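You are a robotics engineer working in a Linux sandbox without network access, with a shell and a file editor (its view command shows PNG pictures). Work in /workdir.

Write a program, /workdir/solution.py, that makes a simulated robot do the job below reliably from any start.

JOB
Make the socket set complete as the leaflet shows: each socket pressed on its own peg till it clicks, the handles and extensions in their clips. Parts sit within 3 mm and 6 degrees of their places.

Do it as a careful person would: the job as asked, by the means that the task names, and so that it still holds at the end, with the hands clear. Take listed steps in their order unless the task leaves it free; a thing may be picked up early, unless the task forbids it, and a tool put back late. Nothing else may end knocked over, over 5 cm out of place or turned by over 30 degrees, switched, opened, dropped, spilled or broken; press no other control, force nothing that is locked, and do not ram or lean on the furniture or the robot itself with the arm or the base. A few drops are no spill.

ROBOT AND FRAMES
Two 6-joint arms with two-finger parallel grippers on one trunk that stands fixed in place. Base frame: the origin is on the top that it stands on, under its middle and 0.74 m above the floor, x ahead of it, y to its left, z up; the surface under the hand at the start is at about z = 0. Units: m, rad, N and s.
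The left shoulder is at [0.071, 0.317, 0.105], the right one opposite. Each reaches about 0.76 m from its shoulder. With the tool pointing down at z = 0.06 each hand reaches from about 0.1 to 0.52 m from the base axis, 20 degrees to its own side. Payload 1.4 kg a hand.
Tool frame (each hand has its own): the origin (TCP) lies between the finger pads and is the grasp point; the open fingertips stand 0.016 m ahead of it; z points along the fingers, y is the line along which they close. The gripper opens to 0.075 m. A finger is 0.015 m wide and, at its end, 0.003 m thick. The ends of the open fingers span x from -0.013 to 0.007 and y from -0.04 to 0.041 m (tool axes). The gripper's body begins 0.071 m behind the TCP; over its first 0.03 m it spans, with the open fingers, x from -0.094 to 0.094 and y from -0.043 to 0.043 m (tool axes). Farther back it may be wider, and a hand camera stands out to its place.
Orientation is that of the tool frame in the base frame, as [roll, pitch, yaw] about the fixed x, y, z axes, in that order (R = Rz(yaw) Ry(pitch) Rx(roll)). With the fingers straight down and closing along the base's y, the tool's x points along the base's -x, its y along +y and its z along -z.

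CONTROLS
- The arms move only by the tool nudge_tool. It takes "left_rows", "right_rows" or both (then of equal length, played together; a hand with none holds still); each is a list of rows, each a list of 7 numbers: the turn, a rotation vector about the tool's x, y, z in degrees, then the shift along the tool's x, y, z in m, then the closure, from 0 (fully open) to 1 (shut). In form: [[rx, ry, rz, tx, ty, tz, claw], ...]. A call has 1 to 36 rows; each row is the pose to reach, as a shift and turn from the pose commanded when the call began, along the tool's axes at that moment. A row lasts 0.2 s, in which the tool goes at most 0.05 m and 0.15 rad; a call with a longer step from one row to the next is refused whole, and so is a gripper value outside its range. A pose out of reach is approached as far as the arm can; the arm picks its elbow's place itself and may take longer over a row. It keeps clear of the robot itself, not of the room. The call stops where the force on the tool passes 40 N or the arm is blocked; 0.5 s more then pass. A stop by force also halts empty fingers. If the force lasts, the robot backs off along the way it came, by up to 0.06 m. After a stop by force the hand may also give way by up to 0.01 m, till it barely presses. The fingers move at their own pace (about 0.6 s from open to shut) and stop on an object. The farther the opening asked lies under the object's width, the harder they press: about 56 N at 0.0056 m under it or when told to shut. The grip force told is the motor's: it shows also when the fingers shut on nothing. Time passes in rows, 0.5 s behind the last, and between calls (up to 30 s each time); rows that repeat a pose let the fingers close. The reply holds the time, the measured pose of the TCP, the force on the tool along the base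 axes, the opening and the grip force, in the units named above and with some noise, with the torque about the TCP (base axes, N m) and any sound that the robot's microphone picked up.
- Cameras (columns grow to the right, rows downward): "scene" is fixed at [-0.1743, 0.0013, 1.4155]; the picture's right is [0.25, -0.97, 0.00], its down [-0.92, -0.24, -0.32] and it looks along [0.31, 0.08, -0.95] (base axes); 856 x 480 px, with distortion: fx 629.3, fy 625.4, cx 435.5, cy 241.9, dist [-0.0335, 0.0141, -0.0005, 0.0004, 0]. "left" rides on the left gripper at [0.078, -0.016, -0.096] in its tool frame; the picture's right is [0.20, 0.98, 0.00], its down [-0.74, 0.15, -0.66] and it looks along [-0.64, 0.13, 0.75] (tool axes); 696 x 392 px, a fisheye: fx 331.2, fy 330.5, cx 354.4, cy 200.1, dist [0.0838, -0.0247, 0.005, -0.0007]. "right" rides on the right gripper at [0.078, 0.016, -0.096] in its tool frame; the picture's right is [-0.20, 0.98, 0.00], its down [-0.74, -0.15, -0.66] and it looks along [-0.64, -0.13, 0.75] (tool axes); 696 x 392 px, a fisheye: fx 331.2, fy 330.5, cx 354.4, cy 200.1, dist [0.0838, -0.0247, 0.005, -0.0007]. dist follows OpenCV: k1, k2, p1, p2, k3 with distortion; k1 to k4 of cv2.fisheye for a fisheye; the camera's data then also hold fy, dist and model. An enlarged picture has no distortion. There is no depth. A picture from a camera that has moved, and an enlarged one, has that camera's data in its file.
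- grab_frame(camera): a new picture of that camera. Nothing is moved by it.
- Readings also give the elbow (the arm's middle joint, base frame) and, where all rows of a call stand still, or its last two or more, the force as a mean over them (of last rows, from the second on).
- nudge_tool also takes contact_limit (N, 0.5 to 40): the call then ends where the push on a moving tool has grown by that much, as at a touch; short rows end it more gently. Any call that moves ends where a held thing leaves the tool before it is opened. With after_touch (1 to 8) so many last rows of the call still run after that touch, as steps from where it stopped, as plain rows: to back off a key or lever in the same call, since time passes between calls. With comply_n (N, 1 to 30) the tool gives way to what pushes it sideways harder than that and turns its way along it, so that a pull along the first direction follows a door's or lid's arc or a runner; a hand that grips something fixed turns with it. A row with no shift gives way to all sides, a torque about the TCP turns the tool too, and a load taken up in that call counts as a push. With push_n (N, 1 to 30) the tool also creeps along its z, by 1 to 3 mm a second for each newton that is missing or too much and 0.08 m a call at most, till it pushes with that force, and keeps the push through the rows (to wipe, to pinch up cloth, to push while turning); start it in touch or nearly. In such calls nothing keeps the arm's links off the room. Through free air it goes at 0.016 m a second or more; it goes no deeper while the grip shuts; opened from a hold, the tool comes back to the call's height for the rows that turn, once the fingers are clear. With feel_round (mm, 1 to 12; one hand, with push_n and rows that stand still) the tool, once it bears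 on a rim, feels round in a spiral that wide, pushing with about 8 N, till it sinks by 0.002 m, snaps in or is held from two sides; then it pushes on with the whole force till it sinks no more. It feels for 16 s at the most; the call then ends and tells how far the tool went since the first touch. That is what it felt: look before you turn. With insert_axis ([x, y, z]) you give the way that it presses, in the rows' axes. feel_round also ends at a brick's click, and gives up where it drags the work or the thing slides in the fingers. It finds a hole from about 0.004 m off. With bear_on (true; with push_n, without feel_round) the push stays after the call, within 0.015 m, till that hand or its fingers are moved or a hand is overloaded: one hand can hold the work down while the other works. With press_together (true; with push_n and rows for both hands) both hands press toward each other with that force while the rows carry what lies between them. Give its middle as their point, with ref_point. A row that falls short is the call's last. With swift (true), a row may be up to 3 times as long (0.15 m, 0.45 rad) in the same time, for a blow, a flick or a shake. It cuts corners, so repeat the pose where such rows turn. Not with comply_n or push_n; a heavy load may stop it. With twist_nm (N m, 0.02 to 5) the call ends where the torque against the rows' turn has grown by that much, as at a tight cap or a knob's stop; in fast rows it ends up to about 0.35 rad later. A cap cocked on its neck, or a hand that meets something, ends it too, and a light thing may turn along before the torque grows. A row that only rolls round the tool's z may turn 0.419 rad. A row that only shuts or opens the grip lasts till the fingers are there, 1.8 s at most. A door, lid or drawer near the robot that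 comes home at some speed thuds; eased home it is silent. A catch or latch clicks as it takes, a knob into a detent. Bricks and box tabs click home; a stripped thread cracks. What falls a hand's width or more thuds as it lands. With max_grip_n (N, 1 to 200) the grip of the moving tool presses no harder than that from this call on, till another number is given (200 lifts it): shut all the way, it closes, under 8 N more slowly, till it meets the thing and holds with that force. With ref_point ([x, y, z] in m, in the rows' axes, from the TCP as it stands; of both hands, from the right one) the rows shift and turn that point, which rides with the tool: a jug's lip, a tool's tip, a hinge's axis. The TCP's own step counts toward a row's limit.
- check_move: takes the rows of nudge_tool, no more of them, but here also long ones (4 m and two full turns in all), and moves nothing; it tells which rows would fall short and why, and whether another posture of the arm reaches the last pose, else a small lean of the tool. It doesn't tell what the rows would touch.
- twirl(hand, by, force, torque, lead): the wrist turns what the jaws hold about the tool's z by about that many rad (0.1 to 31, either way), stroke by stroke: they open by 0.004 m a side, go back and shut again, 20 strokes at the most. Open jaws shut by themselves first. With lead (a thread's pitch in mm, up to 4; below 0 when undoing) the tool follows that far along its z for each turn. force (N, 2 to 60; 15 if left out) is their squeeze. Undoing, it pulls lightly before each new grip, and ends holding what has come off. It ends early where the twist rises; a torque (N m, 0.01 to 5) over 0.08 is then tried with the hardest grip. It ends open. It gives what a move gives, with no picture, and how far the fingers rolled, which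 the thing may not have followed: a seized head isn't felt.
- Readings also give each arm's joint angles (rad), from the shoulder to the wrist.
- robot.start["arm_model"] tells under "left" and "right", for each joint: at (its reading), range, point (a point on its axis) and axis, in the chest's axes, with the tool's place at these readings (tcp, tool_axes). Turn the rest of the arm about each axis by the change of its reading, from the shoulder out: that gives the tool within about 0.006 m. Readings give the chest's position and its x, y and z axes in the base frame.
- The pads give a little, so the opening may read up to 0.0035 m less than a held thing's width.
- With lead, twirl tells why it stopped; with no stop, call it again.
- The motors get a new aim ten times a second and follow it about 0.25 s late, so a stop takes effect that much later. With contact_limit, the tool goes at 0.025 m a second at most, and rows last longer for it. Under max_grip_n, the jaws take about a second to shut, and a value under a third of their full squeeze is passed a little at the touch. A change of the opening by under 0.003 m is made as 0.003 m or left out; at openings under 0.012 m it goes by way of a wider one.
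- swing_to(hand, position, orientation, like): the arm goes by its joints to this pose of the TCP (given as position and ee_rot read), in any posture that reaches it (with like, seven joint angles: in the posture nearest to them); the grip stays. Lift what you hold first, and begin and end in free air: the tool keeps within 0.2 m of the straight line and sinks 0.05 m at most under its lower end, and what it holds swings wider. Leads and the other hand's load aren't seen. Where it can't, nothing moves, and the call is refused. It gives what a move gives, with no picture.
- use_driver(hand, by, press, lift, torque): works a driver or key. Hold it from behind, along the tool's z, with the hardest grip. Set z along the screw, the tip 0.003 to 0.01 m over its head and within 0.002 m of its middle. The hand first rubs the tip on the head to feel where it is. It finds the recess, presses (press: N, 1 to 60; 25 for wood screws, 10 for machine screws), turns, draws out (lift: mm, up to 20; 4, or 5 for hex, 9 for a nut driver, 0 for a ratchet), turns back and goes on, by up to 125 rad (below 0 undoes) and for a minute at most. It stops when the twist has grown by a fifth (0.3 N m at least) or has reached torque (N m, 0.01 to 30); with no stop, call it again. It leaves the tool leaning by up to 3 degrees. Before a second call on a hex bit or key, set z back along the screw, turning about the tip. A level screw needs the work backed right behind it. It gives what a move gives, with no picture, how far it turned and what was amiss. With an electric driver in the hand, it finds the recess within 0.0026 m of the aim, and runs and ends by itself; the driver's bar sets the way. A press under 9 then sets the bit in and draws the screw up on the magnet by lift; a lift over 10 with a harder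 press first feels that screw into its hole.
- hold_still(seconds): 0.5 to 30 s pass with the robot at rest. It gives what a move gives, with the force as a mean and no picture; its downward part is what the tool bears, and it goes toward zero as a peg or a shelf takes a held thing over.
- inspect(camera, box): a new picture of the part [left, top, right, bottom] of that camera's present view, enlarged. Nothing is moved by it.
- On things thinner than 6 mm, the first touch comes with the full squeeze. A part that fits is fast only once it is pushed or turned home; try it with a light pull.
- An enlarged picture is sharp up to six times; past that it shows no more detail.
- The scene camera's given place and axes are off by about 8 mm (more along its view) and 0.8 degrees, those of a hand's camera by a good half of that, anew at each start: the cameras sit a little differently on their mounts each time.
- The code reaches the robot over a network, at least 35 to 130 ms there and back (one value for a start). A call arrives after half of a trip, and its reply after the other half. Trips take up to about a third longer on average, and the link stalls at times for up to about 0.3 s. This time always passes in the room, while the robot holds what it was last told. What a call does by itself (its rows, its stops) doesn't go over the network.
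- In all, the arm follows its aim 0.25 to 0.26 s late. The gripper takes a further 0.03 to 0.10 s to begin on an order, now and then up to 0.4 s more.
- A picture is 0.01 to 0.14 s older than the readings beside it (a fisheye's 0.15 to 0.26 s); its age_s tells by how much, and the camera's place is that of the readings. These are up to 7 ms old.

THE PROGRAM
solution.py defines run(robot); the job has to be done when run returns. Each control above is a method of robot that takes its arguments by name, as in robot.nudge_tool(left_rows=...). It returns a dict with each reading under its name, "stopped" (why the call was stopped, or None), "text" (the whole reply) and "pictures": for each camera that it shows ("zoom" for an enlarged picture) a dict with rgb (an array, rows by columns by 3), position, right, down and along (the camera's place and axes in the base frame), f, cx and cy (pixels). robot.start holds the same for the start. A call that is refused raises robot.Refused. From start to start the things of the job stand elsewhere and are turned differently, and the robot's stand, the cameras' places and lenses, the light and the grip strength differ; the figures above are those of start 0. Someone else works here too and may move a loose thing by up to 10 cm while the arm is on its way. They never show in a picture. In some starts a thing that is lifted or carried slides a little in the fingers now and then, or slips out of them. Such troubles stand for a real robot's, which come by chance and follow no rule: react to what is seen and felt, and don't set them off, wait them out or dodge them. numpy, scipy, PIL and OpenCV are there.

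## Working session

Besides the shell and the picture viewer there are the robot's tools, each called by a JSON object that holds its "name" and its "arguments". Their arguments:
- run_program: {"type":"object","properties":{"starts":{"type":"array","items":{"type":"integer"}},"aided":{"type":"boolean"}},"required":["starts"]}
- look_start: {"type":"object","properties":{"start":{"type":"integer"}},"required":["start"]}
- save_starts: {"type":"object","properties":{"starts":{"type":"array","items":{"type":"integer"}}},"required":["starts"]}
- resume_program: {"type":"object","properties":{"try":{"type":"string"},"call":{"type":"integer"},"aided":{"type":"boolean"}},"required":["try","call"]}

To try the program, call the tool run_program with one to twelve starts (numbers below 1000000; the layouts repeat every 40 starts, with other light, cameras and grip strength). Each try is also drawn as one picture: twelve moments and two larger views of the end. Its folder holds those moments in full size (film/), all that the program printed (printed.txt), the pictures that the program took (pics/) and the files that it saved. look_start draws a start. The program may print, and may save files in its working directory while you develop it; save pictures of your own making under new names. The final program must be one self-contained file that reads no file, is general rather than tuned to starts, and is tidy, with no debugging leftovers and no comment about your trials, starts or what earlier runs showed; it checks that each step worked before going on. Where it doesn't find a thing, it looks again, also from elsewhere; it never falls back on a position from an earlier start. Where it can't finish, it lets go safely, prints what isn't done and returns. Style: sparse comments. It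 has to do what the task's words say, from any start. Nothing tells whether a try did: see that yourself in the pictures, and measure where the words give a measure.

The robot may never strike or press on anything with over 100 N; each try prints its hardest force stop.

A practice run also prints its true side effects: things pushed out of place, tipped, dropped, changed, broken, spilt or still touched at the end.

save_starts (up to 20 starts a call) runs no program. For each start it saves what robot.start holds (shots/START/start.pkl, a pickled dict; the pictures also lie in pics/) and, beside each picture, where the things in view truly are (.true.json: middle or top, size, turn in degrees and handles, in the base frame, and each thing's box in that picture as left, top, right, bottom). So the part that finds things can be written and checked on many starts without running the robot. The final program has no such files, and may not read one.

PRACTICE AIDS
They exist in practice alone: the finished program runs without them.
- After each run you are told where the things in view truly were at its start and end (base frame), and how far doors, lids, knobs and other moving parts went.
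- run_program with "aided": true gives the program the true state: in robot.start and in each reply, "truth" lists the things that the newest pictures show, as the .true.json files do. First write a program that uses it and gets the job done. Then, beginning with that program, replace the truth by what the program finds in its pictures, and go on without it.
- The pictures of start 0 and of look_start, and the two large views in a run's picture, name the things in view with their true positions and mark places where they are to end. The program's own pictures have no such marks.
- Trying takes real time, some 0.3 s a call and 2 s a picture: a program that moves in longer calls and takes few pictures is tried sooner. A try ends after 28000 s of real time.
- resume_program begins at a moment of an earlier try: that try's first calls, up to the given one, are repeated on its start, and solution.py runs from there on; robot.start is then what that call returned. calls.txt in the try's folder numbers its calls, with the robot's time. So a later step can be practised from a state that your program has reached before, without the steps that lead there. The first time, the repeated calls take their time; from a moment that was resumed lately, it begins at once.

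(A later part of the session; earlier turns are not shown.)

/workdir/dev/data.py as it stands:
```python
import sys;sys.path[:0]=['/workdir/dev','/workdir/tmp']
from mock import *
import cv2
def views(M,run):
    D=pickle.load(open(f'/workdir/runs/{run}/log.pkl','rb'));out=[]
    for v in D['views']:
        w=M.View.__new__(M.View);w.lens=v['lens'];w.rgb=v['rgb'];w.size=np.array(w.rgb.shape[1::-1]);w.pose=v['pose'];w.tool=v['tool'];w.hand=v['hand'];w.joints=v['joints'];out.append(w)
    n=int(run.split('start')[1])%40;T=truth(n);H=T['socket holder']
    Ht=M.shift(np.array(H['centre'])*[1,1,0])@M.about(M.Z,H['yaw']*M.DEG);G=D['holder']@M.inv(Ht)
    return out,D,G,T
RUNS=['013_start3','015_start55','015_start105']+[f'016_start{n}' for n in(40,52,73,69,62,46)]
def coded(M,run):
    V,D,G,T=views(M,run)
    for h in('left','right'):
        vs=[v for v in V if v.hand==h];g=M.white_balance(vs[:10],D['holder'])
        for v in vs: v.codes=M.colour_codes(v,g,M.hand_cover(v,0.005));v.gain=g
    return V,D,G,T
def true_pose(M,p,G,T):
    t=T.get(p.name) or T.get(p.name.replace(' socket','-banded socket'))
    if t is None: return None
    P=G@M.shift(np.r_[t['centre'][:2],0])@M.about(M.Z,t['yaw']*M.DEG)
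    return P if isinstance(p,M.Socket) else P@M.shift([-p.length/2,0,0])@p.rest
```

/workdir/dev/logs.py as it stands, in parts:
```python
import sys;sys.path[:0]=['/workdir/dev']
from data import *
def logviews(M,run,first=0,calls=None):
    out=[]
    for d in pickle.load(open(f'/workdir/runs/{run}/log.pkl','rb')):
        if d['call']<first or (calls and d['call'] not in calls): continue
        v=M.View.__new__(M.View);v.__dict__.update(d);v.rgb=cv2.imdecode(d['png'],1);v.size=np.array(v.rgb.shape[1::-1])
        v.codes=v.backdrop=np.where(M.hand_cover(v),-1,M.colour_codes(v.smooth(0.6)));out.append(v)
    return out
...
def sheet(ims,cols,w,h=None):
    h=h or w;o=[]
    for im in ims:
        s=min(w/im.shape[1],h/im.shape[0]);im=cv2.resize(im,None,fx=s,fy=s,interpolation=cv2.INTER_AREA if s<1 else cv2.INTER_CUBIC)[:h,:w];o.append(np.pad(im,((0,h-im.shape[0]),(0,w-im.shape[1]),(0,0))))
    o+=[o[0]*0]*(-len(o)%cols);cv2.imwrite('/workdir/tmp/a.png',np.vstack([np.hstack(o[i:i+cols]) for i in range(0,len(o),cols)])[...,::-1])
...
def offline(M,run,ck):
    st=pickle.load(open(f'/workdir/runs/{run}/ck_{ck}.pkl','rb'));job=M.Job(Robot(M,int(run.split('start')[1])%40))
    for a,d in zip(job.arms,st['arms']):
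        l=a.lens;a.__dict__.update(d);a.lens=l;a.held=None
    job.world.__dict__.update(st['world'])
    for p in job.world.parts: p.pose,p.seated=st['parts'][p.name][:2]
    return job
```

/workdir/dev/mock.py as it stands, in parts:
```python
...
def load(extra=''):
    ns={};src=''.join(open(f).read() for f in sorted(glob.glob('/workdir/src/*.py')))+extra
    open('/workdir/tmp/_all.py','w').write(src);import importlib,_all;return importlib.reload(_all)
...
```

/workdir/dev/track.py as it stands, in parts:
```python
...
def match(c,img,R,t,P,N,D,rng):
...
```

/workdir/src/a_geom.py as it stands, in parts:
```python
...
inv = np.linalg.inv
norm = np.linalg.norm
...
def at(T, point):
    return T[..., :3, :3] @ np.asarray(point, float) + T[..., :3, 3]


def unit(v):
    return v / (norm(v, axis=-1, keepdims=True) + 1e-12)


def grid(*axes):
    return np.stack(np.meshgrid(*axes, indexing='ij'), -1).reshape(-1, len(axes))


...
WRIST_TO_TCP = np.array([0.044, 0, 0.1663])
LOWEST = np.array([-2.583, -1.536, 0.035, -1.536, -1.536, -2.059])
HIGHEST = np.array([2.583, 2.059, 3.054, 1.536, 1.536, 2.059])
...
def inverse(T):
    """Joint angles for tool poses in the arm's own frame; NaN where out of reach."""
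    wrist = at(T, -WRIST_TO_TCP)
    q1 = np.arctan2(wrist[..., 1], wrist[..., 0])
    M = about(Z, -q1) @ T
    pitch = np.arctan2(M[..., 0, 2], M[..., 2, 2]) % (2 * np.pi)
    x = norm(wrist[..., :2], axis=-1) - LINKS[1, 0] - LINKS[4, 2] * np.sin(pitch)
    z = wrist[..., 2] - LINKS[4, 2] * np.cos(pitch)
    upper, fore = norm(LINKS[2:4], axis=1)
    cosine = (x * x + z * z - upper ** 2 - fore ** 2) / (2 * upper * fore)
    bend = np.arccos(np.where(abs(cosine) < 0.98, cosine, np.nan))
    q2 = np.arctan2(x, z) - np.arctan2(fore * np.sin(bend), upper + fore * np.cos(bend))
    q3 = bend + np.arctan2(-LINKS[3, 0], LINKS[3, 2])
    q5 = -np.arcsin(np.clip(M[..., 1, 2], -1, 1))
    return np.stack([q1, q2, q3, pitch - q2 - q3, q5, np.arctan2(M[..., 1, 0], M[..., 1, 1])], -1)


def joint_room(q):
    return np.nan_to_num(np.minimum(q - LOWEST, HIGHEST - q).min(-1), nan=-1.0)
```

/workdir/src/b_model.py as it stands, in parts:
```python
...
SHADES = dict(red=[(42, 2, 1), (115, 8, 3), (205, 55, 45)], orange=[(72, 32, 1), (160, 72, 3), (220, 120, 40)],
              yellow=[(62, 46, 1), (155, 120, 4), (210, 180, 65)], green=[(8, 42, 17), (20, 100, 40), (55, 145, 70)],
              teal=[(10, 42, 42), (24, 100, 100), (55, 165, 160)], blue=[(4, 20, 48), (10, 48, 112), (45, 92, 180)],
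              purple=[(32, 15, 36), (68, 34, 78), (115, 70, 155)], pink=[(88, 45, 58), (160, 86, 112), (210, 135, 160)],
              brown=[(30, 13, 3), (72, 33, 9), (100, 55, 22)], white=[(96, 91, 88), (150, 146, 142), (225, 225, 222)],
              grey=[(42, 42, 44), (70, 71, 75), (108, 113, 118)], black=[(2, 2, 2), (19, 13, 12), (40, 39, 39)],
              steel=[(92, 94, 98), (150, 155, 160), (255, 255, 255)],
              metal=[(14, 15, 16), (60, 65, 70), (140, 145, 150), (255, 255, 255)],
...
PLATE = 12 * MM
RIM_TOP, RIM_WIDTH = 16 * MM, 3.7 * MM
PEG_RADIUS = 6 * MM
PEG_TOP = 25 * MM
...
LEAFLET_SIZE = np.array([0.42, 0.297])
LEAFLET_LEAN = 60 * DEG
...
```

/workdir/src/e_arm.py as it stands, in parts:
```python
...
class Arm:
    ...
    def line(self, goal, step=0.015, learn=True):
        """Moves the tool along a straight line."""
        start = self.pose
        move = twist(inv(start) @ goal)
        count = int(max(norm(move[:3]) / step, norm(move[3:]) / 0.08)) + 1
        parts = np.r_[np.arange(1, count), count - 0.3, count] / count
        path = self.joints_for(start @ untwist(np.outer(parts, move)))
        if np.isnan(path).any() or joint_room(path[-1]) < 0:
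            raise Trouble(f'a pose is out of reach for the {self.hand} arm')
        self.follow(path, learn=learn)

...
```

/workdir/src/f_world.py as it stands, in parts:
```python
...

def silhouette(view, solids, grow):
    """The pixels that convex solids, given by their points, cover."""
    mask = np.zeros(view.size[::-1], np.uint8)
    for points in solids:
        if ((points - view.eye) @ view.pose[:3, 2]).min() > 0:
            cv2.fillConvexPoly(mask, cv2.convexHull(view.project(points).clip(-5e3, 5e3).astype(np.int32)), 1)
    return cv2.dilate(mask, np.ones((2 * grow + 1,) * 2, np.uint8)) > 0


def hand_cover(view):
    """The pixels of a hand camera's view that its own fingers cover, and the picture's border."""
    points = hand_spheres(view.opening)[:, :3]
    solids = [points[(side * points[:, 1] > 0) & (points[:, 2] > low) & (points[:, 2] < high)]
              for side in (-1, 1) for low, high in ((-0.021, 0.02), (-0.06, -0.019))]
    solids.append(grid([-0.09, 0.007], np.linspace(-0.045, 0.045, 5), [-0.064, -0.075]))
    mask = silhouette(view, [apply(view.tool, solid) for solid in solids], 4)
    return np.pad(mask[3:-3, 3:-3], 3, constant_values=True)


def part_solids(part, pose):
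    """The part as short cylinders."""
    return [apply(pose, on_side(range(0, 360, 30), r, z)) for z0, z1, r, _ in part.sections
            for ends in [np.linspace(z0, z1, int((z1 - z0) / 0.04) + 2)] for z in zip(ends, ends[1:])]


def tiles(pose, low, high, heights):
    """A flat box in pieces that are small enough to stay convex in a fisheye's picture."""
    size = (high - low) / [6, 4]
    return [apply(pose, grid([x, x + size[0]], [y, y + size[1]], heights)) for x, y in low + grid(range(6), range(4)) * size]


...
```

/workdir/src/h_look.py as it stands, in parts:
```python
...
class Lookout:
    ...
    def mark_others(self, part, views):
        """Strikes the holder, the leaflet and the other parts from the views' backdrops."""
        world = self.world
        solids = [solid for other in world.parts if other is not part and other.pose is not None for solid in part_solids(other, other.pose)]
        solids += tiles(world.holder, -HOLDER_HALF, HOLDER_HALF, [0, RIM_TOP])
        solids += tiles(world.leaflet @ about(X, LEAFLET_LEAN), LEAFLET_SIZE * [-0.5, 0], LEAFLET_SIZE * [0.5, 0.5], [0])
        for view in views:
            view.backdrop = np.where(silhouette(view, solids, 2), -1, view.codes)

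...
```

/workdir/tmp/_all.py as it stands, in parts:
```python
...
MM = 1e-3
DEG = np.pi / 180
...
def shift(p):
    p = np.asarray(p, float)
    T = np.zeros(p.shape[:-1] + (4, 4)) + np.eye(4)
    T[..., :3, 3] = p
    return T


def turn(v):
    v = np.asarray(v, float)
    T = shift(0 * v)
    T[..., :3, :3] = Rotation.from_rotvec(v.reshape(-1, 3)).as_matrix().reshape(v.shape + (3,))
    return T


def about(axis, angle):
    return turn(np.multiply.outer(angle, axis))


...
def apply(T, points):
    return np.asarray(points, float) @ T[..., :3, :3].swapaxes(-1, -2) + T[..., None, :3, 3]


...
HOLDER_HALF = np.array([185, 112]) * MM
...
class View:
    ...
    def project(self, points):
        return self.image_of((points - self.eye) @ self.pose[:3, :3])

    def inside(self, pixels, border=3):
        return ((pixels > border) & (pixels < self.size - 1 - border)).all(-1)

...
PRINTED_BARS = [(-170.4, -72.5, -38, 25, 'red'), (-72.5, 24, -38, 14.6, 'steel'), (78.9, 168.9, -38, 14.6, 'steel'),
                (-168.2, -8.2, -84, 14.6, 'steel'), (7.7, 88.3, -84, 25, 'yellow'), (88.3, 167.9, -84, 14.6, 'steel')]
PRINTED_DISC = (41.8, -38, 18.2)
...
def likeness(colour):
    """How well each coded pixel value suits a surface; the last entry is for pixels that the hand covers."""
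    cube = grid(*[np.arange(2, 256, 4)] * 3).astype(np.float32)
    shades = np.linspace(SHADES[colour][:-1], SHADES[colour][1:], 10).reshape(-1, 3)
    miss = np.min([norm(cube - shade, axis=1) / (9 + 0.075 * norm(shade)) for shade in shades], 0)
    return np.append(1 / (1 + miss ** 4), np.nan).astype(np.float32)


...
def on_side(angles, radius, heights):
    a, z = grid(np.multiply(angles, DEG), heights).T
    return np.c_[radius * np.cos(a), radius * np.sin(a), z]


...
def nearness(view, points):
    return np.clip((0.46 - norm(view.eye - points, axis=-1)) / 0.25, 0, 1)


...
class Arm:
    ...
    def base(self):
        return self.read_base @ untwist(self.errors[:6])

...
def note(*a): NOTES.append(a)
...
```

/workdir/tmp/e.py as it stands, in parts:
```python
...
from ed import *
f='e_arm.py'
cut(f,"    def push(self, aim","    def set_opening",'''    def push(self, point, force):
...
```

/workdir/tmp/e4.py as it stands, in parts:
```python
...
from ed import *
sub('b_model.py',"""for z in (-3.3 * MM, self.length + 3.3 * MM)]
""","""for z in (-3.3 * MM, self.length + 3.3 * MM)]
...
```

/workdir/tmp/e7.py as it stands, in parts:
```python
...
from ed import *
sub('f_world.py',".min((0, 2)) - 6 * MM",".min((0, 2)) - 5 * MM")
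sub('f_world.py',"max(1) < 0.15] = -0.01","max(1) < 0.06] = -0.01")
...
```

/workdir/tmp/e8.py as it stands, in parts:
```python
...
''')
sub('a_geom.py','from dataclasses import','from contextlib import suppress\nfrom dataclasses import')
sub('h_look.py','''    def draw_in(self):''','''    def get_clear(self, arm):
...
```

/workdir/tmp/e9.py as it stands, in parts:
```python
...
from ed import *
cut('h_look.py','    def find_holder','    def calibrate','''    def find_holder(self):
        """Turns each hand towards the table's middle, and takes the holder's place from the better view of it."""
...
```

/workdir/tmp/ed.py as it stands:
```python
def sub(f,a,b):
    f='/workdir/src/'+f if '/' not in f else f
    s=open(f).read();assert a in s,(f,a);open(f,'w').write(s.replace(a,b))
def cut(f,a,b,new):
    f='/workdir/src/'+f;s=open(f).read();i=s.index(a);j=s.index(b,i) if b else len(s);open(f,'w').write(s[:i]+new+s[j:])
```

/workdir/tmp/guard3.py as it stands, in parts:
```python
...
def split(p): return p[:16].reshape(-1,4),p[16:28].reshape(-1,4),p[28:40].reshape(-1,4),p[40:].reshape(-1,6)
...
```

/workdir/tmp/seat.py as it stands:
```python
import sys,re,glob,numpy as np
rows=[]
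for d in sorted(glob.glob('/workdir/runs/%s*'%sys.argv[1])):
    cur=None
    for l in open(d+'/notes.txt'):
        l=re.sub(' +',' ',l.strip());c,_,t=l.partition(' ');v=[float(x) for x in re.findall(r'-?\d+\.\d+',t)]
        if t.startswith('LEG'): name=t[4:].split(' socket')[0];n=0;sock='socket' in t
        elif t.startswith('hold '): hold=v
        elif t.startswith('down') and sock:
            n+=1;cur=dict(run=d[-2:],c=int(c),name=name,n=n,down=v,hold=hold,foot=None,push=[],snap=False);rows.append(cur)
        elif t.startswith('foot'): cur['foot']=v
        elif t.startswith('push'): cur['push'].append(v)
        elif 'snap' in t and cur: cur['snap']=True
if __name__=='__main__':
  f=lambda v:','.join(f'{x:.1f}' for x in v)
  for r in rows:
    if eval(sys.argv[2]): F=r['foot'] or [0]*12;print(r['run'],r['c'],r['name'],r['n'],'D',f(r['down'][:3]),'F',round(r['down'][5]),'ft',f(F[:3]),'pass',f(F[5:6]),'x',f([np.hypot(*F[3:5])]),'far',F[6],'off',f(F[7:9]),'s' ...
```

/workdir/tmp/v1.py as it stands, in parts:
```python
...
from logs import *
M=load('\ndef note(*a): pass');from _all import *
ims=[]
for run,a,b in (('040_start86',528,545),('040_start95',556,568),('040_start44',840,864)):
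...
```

```bash
cd /workdir && ./ev.sh 041 900; tail -22 runs/041_start86/notes.txt | cut -c1-170; python tmp/seat.py 041 "r['n']>1 or not r['snap'] or len(r['push'])>1" | sed 's/ft .* P/P/' | tr '\n' ';'; grep -c snap runs/041*/notes.txt | tr '\n' ' '
```

```text
== 041_start44
117 id ratchet handle [7.7, 6.0]; 117 id long extension [9.4, 7.3]; 117 id white [7.1, 5.4]; 123 T slip left hand; 124 stopped (left hand): the held thing left the tool; the commanded pose ; 124 TOUR slip left hand; 135 id red [5.4, 2.6, 1.9]; 135 LEG red socket left 8.46 rest; 137 T red socket gone; 149 id red [5.7, 2.4, 1.6]; 149 LEG red socket left 9.92 rest; 160 LEG red socket left 9.71 rest; 238 retry2 yellow; 246 retry3 yellow; 259 retry4 yellow; 270 retry5 yellow; 280 retry6 yellow; 283 T yellow socket does not click home; 482 retry2 black; 486 T black socket has shifted in fingers; 499 T missed black socket; 513 id black [6.1, 5.7, 3.9, 3.6, 3.2, 2.7]; 513 LEG black socket left 7.71 rest; 524 LEG black socket left 7.59 rest; 649 stopped in row 5 (left hand): the held thing left the tool; the comman; 649 T slip left hand; 662 id deep blue [2.8, 1.9]
== 041_start61
117 id ratchet handle [7.5, 6.1]; 117 id long extension [9.0, 6.8]; 117 id short extension [8.5, 7.0]; 117 id white [5.9, 5.1]; 145 retry2 red; 153 retry3 red; 304 retry2 purple; 312 retry3 purple; 354 LEG deep yellow socket right 14.13 rest; 367 NO WAY white socket [154.6, -302.7, 19.0]; 417 T deep red socket gone; 431 id deep red [2.1]; 491 right hand out of reach, approached as far as the arm can: row 3 (row ; 491 T right arm stopped: short of its aim; 492 right hand out of reach, approached as far as the arm can: row 1 (row ; 517 right hand out of reach, approached as far as the arm can: row 2 (row ; 517 T right arm stopped: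 short of its aim; 531 T deep blue socket gone; 547 id deep blue [5.1, 3.3, 2.4, 1.2, 1.1]; 547 LEG deep blue socket left 5.71 rest; 558 LEG deep blue socket left 14.23 rest
== 041_start76
120 id ratchet handle [8.1, 6.4]; 120 id long extension [9.0, 6.9]; 120 LEG deep red socket left 14.6 rest; 131 NO WAY red socket [134.6, 280.0, 21.0]; 131 LEG orange socket right 13.02 rest; 303 LEG white socket right 14.37 rest; 403 T deep yellow socket gone; 415 id deep yellow [2.2]
== 041_start86
117 id ratchet handle [7.7, 6.1]; 117 id long extension [9.1, 7.1]; 146 T orange socket has shifted in fingers; 158 stopped in row 5 (right hand): the held thing left the tool; the comma; 158 T slip right hand; 173 id orange [8.9, 3.2, 2.9, 2.5, 2.3]; 181 stopped in row 5 (right hand): the held thing left the tool; the comma; 181 T slip right hand; 197 id orange [8.7, 4.0, 3.7, 1.9, 1.9]
== 041_start92
119 id ratchet handle [8.5, 6.8]; 119 id long extension [8.9, 7.1]; 119 LEG deep red socket left 14.63 rest; 149 LEG orange socket right 13.05 rest; 499 retry2 deep blue; 546 stopped in row 12 (right hand): the held thing left the tool; the comm; 546 TOUR slip right hand
== 041_start95
115 id ratchet handle [8.6, 6.6]; 115 id long extension [9.0, 6.9]; 217 retry2 teal; 467 retry2 deep blue; 510 check 0.36 -3.0; 531 check 0.61 -3.0; 549 check 0.2 5.0; 567 id ratchet handle [1.7, 1.4]; 574 stopped in row 5 (right hand): the held thing left the tool; the comma; 574 T slip right hand; 592 id short extension [9.0, 7.0]; 653 check 0.31 3.0; 674 check 0.33 3.0; 692 check 0.25 3.0; 706 id spinner handle []; 714 stopped in row 5 (right hand): the held thing left the tool; the comma; 714 T slip right hand; 734 id long extension [9.0, 6.7]
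176    VS est [477.4, -247.2, -12.0] true [478.2, -249.3, -12.0] tilt 0.0 yaw 6.0
177      in [-0.4, -2.4, 0.2]
178      in [-0.6, -1.3, -0.2]
180   width right -0.9 [0.8, -0.3, -0.5] [-0.0, -160.0, -0.0]
181     TEXT nudge_tool stopped in row 5 (right hand): the held thing left the tool; the commanded pose is now the measured one
181 TROUBLE something slipped out of the right hand
181 DROP orange socket [149.6, -381.8, 62.9]
184    holder 0.0 834.0 0.44 [-0.9, 1.3, -0.7]
186    holder 0.0 0.0 0.0 [-0.0, -0.0, -0.0]
188    holder 0.0 0.0 0.0 [0.0, -0.0, 0.0]
190    holder 0.0 0.0 0.0 [0.0, -0.0, 0.0]
192    holder 0.0 0.0 0.0 [0.0, 0.0, 0.0]
194    holder 0.0 270.0 0.69 [-1.0, -1.3, -1.3]
197    holder 0.0 594.0 0.7 [0.0, -1.0, 0.2]
197 DROPEND orange socket
197   identify orange socket [8.7, 4.0, 3.7, 1.9, 1.9]
197 LEG orange socket right 11.14 home
199 spot orange socket 0.79 0.0 [0.6, -1.2, 0.0]
199    VS est [483.0, -244.3, -12.0] true [482.1, -247.1, -12.0] tilt 0.0 yaw 12.0
200      in [-1.0, 0.5, 1.4]
202   width right -1.6 [0.8, 0.8, -0.4] [-0.0, -160.0, -0.0]
205   hold 1.0 66.0 0.67 [0.0, -1.7, -0.0] [-1.0, -0.1, 0.1]
44 230 yellow 1 D 5.4,0.3,12.8 F 13 P [11] ;44 238 yellow 2 D 1.1,1.1,14.3 F 12 P [14] ;44 246 yellow 3 D 5.0,1.1,10.6 F 8 P [9] ;44 259 yellow 4 D 1.3,0.0,13.5 F 11 P [12] ;44 270 yellow 5 D 9.0,1.0,9.4 F 8 P [8] ;44 280 yellow 6 D 0.6,-0.9,17.0 F 14 P [16] ;44 473 black 1 D -4.9,-0.3,12.1 F 16 P [11] ;44 482 black 2 D 15.4,0.2,11.1 F 12 P [5] ;44 611 deep yellow 1 D -1.2,0.1,8.8 F 5 P [3, -2] SNAP;61 136 red 1 D -1.0,-2.9,11.7 F 3 P [12] ;61 145 red 2 D 1.5,0.9,15.3 F 9 P [15] ;61 153 red 3 D -1.1,1.4,5.3 F 5 P [-1] SNAP;61 223 green 1 D -1.6,0.1,8.0 F 5 P [2, 0] SNAP;61 296 purple 1 D -0.3,0.6,9.8 F 7 P [0] ;61 304 purple 2 D 0.8,-3.1,13.0 F 2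 P [8] ;61 312 purple 3 D -0.1,-0.1,6.7 F 2 P [-8] SNAP;61 490 deep blue 1 D 7.1,1.8,6.4 F 7 P [] ;61 516 deep blue 1 D 12.9,1.4,12.6 F 8 P [] ;76 194 green 1 D -0.9,-1.7,9.0 F 4 P [4, -1] SNAP;76 450 deep blue 1 D -0.5,1.3,8.4 F 2 P [2, -3] SNAP;86 131 red 1 D 0.3,-0.0,6.4 F 5 P [4, -1] SNAP;92 223 green 1 D -0.6,-1.5,7.7 F 4 P [3, -3] SNAP;92 246 teal 1 D -0.6,0.5,6.8 F 6 P [4, -1] SNAP;92 491 deep blue 1 D -0.2,1.3,10.2 F 6 P [9] ;92 499 deep blue 2 D 0.5,0.1,6.6 F 8 P [0] SNAP;95 206 teal 1 D 1.7,1.5,12.0 F 12 P [11] ;95 217 teal 2 D -1.5,-1.7,7.1 F 8 P [1] SNAP;95 441 deep green 1 D -0.3,0.8,5.7 F 6 P [3, -3] SNAP;95 459 deep blue 1 D -2.4,-0.4,11.4 F 15 P [11] ;95 467 deep blue 2 D -1.1,1.0,7.0 F 11 P [2] SNAP;runs/041_start44/notes.txt:10 runs/041_start61/notes.txt:10 runs/041_start76/notes.txt:12 runs/041_start86/notes.txt:1 runs/041_start92/notes.txt:11 runs/041_start95/notes.txt:11 
```

```bash
cd /workdir && python - <<'E'
import sys;sys.path.insert(0,'tmp')
from ed import *
f='a_geom.py'
sub(f,"LOWEST = np.array([-2.583, -1.536, 0.035,","LOWEST = np.array([-2.583, -1.536, 0.44,")
sub(f,"np.arccos(np.where(abs(cosine) < 0.98, cosine, np.nan))","np.arccos(np.clip(cosine, -1, 1))")
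sub(f,"in the arm's own frame; NaN where out of reach.","in the arm's own frame; beyond their range where out of reach.")
sub(f,"np.nan_to_num(np.minimum(q - LOWEST, HIGHEST - q).min(-1), nan=-1.0)","np.minimum(q - LOWEST, HIGHEST - q).min(-1)")
sub('e_arm.py',"if np.isnan(path).any() or joint_room(path[-1]) < 0:","if joint_room(path[-1]) < 0:")
E
cat > dev/drops.py <<'E'
import sys,re,glob;sys.path[:0]=['/workdir/dev']
from logs import *
def cases(prefix):
    out=[]
    for d in sorted(glob.glob('/workdir/runs/%s*'%prefix)):
        for l in open(d+'/notes.txt'):
            m=re.match(r'(\d+) DROP (.*) \[(.*)\]',l)
            if m: cur=dict(run=d.split('/')[-1],a=int(m[1]),name=m[2],at=np.array(eval(m[3]))/1e3)
            if 'DROPEND' in l: cur['b']=int(l.split()[0]);out.append(cur)
    return out
def case_views(M,c): return logviews(M,c['run'],calls=range(c['a']+1,c['b']+1))
def case_job(M,c,V):
    ck=min(int(f.split('_')[-1][:-4]) for f in glob.glob(f'/workdir/runs/{c["run"]}/ck_*'));job=offline(M,c['run'],ck)
    for p in job.world.parts: p.pose,p.seated=V[0].parts[p.name]
    return job
def crop(v,p,half,size=240):
    """Undistorted crop looking at p."""
    z=(p-v.eye)/np.linalg.norm(p-v.eye);x=np.cross(z,[0,0,1.]);x/=np.linalg.norm(x);y=np.cross(z,x)
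    g=np.linspace(-half,half,size);P=p+g[None,:,None]*x+g[:,None,None]*y;px=v.project(P).astype(np.float32)
    im=cv2.remap(np.clip(v.rgb*v.gain,0,255).astype(np.uint8),px[...,0],px[...,1],cv2.INTER_CUBIC)
    def proj(Q):
        d=Q-v.eye;d=d/(d@z)[...,None]*np.linalg.norm(p-v.eye);return (np.stack([d@x,d@y],-1)/half+1)*(size-1)/2
    return im,proj
E
cat > tmp/v2.py <<'E'
from sys import path;path[:0]=['/workdir/dev']
from drops import *
M=load('\ndef note(*a): pass');from _all import *
ims=[];C=cases('041')
for i,c in enumerate(C):
    V=case_views(M,c);job=case_job(M,c,V);h=at(inv(job.world.holder),c['at']);on=(abs(h[:2])<HOLDER_HALF+.01).all()
    print(i,c['run'][-2:],c['a'],c['name'],len(V),'H' if on else '',end='; ')
    if on:
        p=c['at']*[1,1,0]+Z*.025
        def q(v):
            px=v.project(p+grid([-.05,0,.05],[-.05,0,.05],[0]));k=np.clip(px,0,v.size-1).astype(int);return (v.codes[k[:,1],k[:,0]]>=0).mean()+unit(v.eye-p)[2]*.5
        im,_=crop(max(V,key=q),p,.085,270);cv2.putText(im,f'{i} {c["name"].replace(" socket","")}',(3,16),0,.55,(255,255,0),2);ims.append(im)
sheet(ims,7,270)
E
python tmp/v2.py
```

```text
0 44 123 red socket 5 ; 1 44 137 red socket 6 ; 2 44 202 orange socket 8 H; 3 44 354 blue socket 9 H; 4 44 440 white socket 8 H; 5 44 501 black socket 6 ; 6 44 563 grey socket 8 H; 7 44 627 deep green socket 8 H; 8 44 649 deep blue socket 6 ; 9 44 767 long extension 8 H; 10 61 165 orange socket 10 H; 11 61 260 blue socket 9 H; 12 61 377 black socket 9 H; 13 61 417 deep red socket 6 ; 14 61 459 deep green socket 8 H; 15 61 531 deep blue socket 7 ; 16 61 627 short extension 8 H; 17 76 249 purple socket 8 H; 18 76 343 black socket 8 H; 19 76 403 deep yellow socket 6 ; 20 76 486 short extension 8 H; 21 86 158 orange socket 7 ; 22 86 181 orange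 socket 7 ; 23 92 173 orange socket 8 H; 24 92 262 blue socket 8 H; 25 92 347 white socket 8 H; 26 92 371 black socket 8 H; 27 92 455 deep green socket 9 H; 28 92 535 short extension 8 H; 29 95 158 yellow socket 9 H; 30 95 250 purple socket 8 H; 31 95 307 white socket 8 H; 32 95 334 black socket 10 H; 33 95 386 deep red socket 9 H; 34 95 549 ratchet handle 9 H; 35 95 575 short extension 8 ; 36 95 601 short extension 9 H; 37 95 692 spinner handle 7 H; 38 95 715 long extension 9 ; 
```

View /workdir/tmp/a.png

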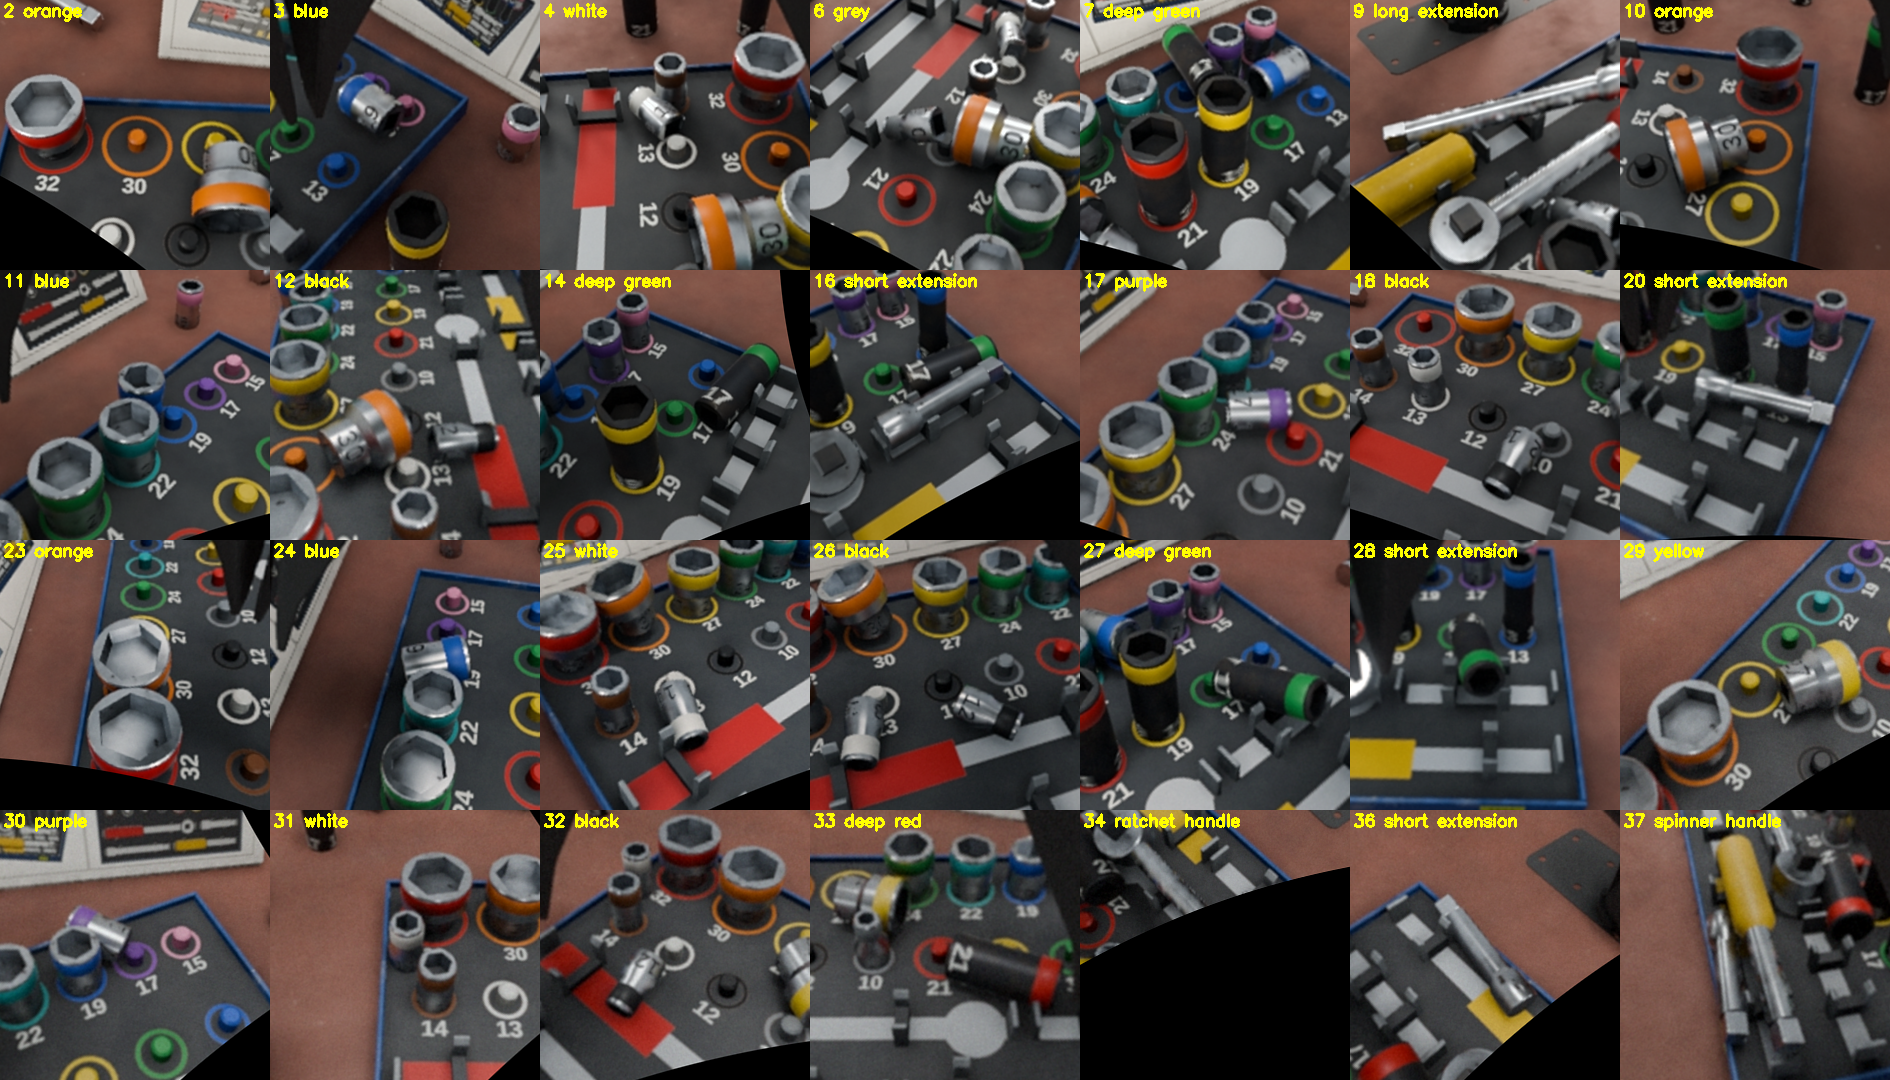

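```bash
cd /workdir && cat > src/f_zstray.py <<'E'
# ---------------------------------------------------------------- a dropped part, in any pose

def scenery(world, without):
    """The known things as (colour, points of a convex piece): first what lies flat, then what stands up."""
    holder = world.holder
    flat = [('rim', piece) for piece in tiles(holder, -HOLDER_HALF, HOLDER_HALF, [0, RIM_TOP])]
    flat += [('plate', piece) for piece in tiles(holder, RIM_WIDTH - HOLDER_HALF, HOLDER_HALF - RIM_WIDTH, [RIM_TOP])]
    flat += [(None, piece) for piece in tiles(world.leaflet @ about(X, LEAFLET_LEAN), LEAFLET_SIZE * [-0.5, 0], LEAFLET_SIZE * [0.5, 0.5], [0])]
    flat += [(colour, apply(holder, grid([u0 * MM, u1 * MM], np.array([v - width / 2, v + width / 2]) * MM, [PLATE])))
             for u0, u1, v, width, colour in PRINTED_BARS]
    flat += [('steel', apply(holder @ shift(np.r_[PRINTED_DISC[:2], 0] * MM), cylinder(PRINTED_DISC[2] * MM, [PLATE])))]
    flat += [(None, apply(shift(arm.base[:3, 3] * [1, 1, 0]), grid([-0.04, 0.04], [-0.105, 0.105], [0]))) for arm in world.arms]
    standing = [(None, place * [1, 1, 0] + cylinder(0.05, [0, 0.1])) for place in [world.pole] + [arm.base[:3, 3] for arm in world.arms]]
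    for part in world.parts:
        home = world.home(part)
        if isinstance(part, Socket):
            ring = max(part.top_radius, 11 * MM) + 0.7 * MM
            flat += [('steel', apply(home, grid([-9 * MM, 9 * MM], -ring - np.array([4, 13]) * MM, [0]))),
                     (part.colour, apply(home, cylinder(ring + 1.5 * MM, [0]))), ('plate', apply(home, cylinder(ring - 1.5 * MM, [0])))]
            standing += [(part.colour, apply(home, cylinder(PEG_RADIUS, [0, PEG_TOP - PLATE])))] * (not part.seated)
        else:
            standing += [('steel', apply(holder, middle + half * grid(*[[-1, 1]] * 3))) for middle, half in part.mounts]
        if part is not without and part.pose is not None:
            standing += part_solids(part, part.pose)
    return flat, standing


def account_for(view, flat, standing):
    """Notes for each pixel how far off the nearest known thing is, and how well the known things explain its colour."""
    names = [None, *SHADES]
    labels = np.full(view.codes.shape, names.index('table'), np.uint8)
    view.depth = np.full(view.codes.shape, 9, np.float32)
    distances = [norm(points.mean(0) - view.eye) for _, points in standing]
    for distance, (colour, points) in [(9, piece) for piece in flat] + sorted(zip(distances, standing), key=lambda item: -item[0]):
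        for polygon in outlines(view, [points]):
            cv2.fillConvexPoly(labels, polygon, names.index('metal' if colour == 'steel' else colour))
            cv2.fillConvexPoly(view.depth, polygon, distance)
    view.explained = np.zeros(view.codes.shape, np.float32)
    for label in np.unique(labels):
        near = cv2.dilate(np.uint8(labels == label), np.ones((5, 5), np.uint8))
        view.explained = np.fmax(view.explained, near * (likeness(names[label])[view.codes] if label else 1))


def skin(part):
    """Samples of the side that faces x and of both ends, as points, normals, areas and colours."""
    samples = []
    for z0, z1, r, colour in part.sections:
        count = int((z1 - z0) / (part.length / 14 + 3 * MM)) + 1
        for point in on_side([-70, -36, 0, 36, 70], r, z0 + (np.arange(count) + 0.5) * (z1 - z0) / count):
            samples.append((point, point * [1, 1, 0] / r, 0.63 * r * (z1 - z0) / count, colour or 'steel'))
    for way, z, (_, _, r, colour) in ((-1, 0, part.sections[0]), (1, part.length, part.sections[-1])):
        samples += [(point, way * Z, 0.5 * r * r, colour or 'steel') for point in on_side(range(0, 360, 60), 0.75 * r, [z])]
    return [np.array(column) for column in zip(*samples)]


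def evidence(part, poses, views):
    """How much that is otherwise unexplained the part accounts for at each pose, and how much of it is seen there."""
    points, normals, areas, colours = skin(part)
    total, seen = np.zeros((2, len(poses)))
    middles = at(poses, Z * part.length / 2)
    for view in views:
        near = nearness(view, middles) * view.inside(view.project(middles), -60)
        k = np.flatnonzero(near)
        eyes = ((view.eye - middles[k])[:, None] @ poses[k, :3, :3])[:, 0]
        frames = poses[k] @ about(Z, np.arctan2(eyes[:, 1], eyes[:, 0]))
        places, outward = apply(frames, points), normals @ frames[:, :3, :3].swapaxes(1, 2)
        distance = norm(view.eye - places, axis=-1)
        sight = (view.eye - places) / distance[..., None]
        facing = (sight * outward).sum(-1)
        x, y = np.moveaxis(np.clip(view.project(places) + 0.5, 0, view.size - 1).astype(int), -1, 0)
        codes, like = view.codes[y, x], np.zeros(x.shape)
        for colour in set(colours):
            like[:, colours == colour] = likeness('metal' if colour == 'steel' else colour)[codes[:, colours == colour]]
        # Steel mirrors its surroundings, except where it mirrors the sky.
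        sure = np.where(colours == 'steel', np.clip(2 * (2 * facing * outward[..., 2] - sight[..., 2]) + 0.5, 0, 1), 1)
        weight = near[k, None] * np.maximum(facing, 0) * areas * (codes >= 0) * (distance < view.depth[y, x])
        total[k] += np.nansum(weight * (like * (1 - view.explained[y, x]) - sure * (0.5 * (1 - like) + 0.1)), 1)
        seen[k] += weight.sum(1)
    return total, seen


def refine(part, poses, views, rng, spreads, free=np.ones(6)):
    """Breeds the best pose from the given ones, as (score, pose)."""
    centre = shift(Z * part.length / 2)
    for spread in spreads:
        best = poses[np.argsort(-evidence(part, poses, views)[0])[:int(8 + 15000 * spread)]]
        middles = np.repeat(best, 12, 0) @ centre
        moves = rng.normal(0, spread, (len(middles), 6)) * free * np.repeat([1, 2 / part.length], 3)
        middles[:, :3, :3] = turn(moves[:, 3:])[:, :3, :3] @ middles[:, :3, :3]
        if free.all():
            middles[::6] = middles[::6] @ about(X, np.pi)
        poses = np.vstack([best, shift(moves[:, :3]) @ middles @ inv(centre)])
    total, seen = evidence(part, poses, views)
    best = total.argmax()
    return total[best] / (seen[best] + part.length * part.radius), poses[best]


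def seek(world, part, views, spots, rng):
    """The likeliest pose of the part above the spots, as (score, pose)."""
    things = scenery(world, part)
    points = (spots[:, None] + np.outer([0.012, 0.024, 0.036, 0.048, 0.06], Z)).reshape(-1, 3)
    strange, count = np.zeros((2, len(points)))
    for view in views:
        account_for(view, *things)
        x, y = np.clip(view.project(points) + 0.5, 0, view.size - 1).astype(int).T
        like = np.max([likeness(colour)[view.codes] for colour in ('metal', part.key[3])], 0)
        weight = nearness(view, points) * (view.codes[y, x] >= 0) * (norm(points - view.eye, axis=1) < view.depth[y, x])
        strange += weight * cv2.blur(np.nan_to_num(like) * (1 - view.explained), (7, 7))[y, x]
        count += weight
    seeds = points[rng.choice(np.argsort(-strange / (count + 1))[:300], 9000)]
    yaw, pitch, along = rng.uniform([-np.pi, -1, 0.15], [np.pi, 1, 0.85], (len(seeds), 3)).T
    pitch = np.pi / 2 + pitch * (np.pi / 2 if isinstance(part, Socket) else 0.4)
    poses = shift(seeds) @ about(Z, yaw) @ about(Y, pitch) @ shift(-np.outer(along, Z * part.length))
    return refine(part, poses, views, rng, np.geomspace(6 * MM, 0.6 * MM, 12))


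E
python - <<'E'
import sys;sys.path.insert(0,'tmp')
from ed import *
f='f_world.py'
cut(f,"def silhouette(","def hand_cover(",'''def outlines(view, solids):
    """The outlines of convex solids, given by their points, that lie before the camera."""
    return [cv2.convexHull((view.project(points) + 0.5).clip(-5e3, 5e3).astype(np.int32))
            for points in solids if ((points - view.eye) @ view.pose[:3, 2]).min() > 0]


def silhouette(view, solids, grow):
    mask = np.zeros(view.size[::-1], np.uint8)
    for polygon in outlines(view, solids):
        cv2.fillConvexPoly(mask, polygon, 1)
    return cv2.dilate(mask, np.ones((2 * grow + 1,) * 2, np.uint8)) > 0


''')
cut(f,"def part_solids(","def tiles(",'''def cylinder(radius, heights):
    return on_side(range(0, 360, 20), radius, heights)


def part_solids(part, pose):
    """The part as short cylinders, each with its colour."""
    return [(colour, apply(pose, cylinder(r, z))) for z0, z1, r, colour in part.sections
            for ends in [np.linspace(z0, z1, int((z1 - z0) / 0.04) + 2)] for z in zip(ends, ends[1:])]


''')
f='h_look.py'
sub(f,"for solid in part_solids(","for _, solid in part_solids(")
sub('b_model.py',"""              steel=[(92, 94, 98)""","""              plate=[(30, 31, 32), (70, 73, 75)], rim=[(12, 25, 55), (45, 80, 140)], table=[(60, 34, 27), (125, 75, 63), (165, 120, 110)],
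              steel=[(92, 94, 98)""")
E
cat > tmp/sk.py <<'E'
from sys import path,argv;path[:0]=['/workdir/dev']
from drops import *
M=load('\ndef note(*a): pass');from _all import *
ims=[];C=cases(argv[1]);K=eval(argv[2]) if len(argv)>2 else range(len(C));nv=int(argv[3]) if len(argv)>3 else 99
F=f'/workdir/tmp/found_{argv[1]}.pkl';found=pickle.load(open(F,'rb')) if os.path.exists(F) else {}
def q(v,p):
    px=v.project(p+grid([-.03,0,.03],[-.03,0,.03],[0]));k=np.clip(px,0,v.size-1).astype(int);return (v.codes[k[:,1],k[:,0]]>=0).mean()*2-norm(v.eye-p)*3
for i in K:
    c=C[i];V=case_views(M,c)[:nv];job=case_job(M,c,V);w=job.world;P={p.name:p for p in w.parts};t=time.time()
    for j in range(i):
        if C[j]['run']==c['run'] and j in found and P[C[j]['name']].pose is None and found[j][0]>.12: P[C[j]['name']].pose=found[j][1];P[C[j]['name']].seated=False
    for p in w.parts: p.seated&=p.pose is not None
    part=P[c['name']];spots=grid(np.arange(-.13,.131,.005),np.arange(-.13,.131,.005),[0]);spots=spots[norm(spots,axis=1)<.13]+c['at']*[1,1,0]
    s,pose=seek(w,part,V,spots,np.random.default_rng(i));found[i]=(s,pose);m=at(pose,Z*part.length/2)
    tr=next((t for v in V[::-1] for t in v.truth if t['name'] in(part.name,part.name.replace(' socket','-banded socket'))),None)
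    H=next(t for v in V for t in v.truth if 'holder' in t['name']) if tr else None;e=''
    if tr: e=np.round((at(inv(w.holder),m)-at(inv(shift(np.array(H['centre'])*[1,1,0])@about(Z,H['yaw']*DEG)),tr['centre']))/MM).astype(int)
    print(i,part.name.replace(' socket',''),f'{s:.2f} z{m[2]/MM:.0f} el{np.degrees(np.arcsin(pose[2,2])):.0f} d{norm((m-c["at"])[:2])/MM:.0f}',e,f'{time.time()-t:.0f}s',end='; ',flush=True)
    a=max(V,key=lambda v:q(v,m));b=max(V,key=lambda v:q(v,m)+norm(unit(v.eye-m)-unit(a.eye-m)))
    for v in (a,b):
        im,pr=crop(v,m,part.length*.6+.015,190)
        for _,S in part_solids(part,pose): cv2.polylines(im,[cv2.convexHull((pr(S)*16).astype(np.int32))],True,(0,255,0),1,cv2.LINE_AA,4)
        cv2.putText(im,f'{i} {part.name[:11]} {s:.2f}',(2,12),0,.42,(255,255,0),1);ims.append(im)
pickle.dump(found,open(F,'wb'));sheet(ims,10,190)
E
grep -n "^import\|^from" dev/data.py; sed -i 's/^from drops import \*/from drops import *;import os/' tmp/sk.py; timeout 560 python tmp/sk.py 041
```

```text
1:import sys;sys.path[:0]=['/workdir/dev','/workdir/tmp']
2:from mock import *
3:import cv2
0 red 0.60 z85 el2 d147 [  41 -108   64] 4s; 1 red 0.69 z99 el7 d109 [ 21 -99  78] 1s; 2 orange 0.50 z35 el-3 d68 [ 1 -1  2] 2s; 3 blue 0.40 z27 el-8 d32 [1 0 1] 2s; 4 white 0.36 z25 el-4 d27 [0 0 2] 2s; 5 black 0.43 z12 el-16 d23 [-2  0  1] 1s; 6 grey 0.37 z28 el-22 d22  2s; 7 deep green 0.20 z3 el-40 d63  2s; 8 deep blue 0.09 z-11 el-59 d33  1s; 9 long extension 0.39 z36 el-7 d14 [ 6 -3  1] 2s; 10 orange 0.39 z31 el3 d35 [-1 -2 -2] 2s; 11 blue 0.53 z31 el82 d5 [1 0 0] 2s; 12 black 0.37 z24 el-23 d42 [0 0 1] 2s; 13 deep red 0.28 z17 el-5 d74  1s; 14 deep green 0.07 z19 el12 d49  2s; 15 deep blue 0.24 z6 el12 d54  2s; 16 short extension 0.32 z19 el-3 d19 [ -2  17 -12] 2s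; 17 purple 0.41 z25 el-3 d28 [2 0 1] 2s; 18 black 0.26 z16 el-67 d42 [ 1  5 -7] 2s; 19 deep yellow 0.35 z10 el-2 d79  2s; 20 short extension 0.46 z23 el6 d10 [-3  1 -2] 2s; 21 orange 0.50 z23 el89 d18 [0 1 2] 1s; 22 orange 0.44 z23 el76 d11 [5 5 2] 1s; 23 orange 0.51 z40 el71 d6 [0 1 0] 2s; 24 blue 0.48 z35 el6 d19 [ 0  1 -1] 1s; 25 white 0.35 z20 el-1 d30 [-2  0 -3] 1s; 26 black 0.35 z23 el-71 d33 [1 6 0] 1s; 27 deep green 0.16 z-3 el34 d110  2s; 28 short extension 0.17 z23 el-10 d47 [-160  193   13] 2s; 29 yellow 0.42 z30 el-0 d39 [ 0 -1  0] 2s; 30 purple 0.43 z30 el-0 d23 [ 3 -1  3] 1s; 31 white 0.42 z30 el-72 d5 [-5  2 -1] 1s; 32 black 0.34 z21 el-52 d43 [ 1 -6 -2] 2s; 33 deep red 0.06 z-21 el-62 d34  2s; 34 ratchet handle 0.25 z38 el-2 d9 [-6  2 -7] 2s; 35 short extension 0.53 z11 el-2 d16 [2 1 1] 2s; 36 short extension 0.53 z25 el4 d3 [ 0 -2  1] 2s; 37 spinner handle 0.35 z41 el7 d8 [-5 -3  3] 2s; 38 long extension 0.74 z107 el-14 d72 [ 24 -22  97] 2s; 
```

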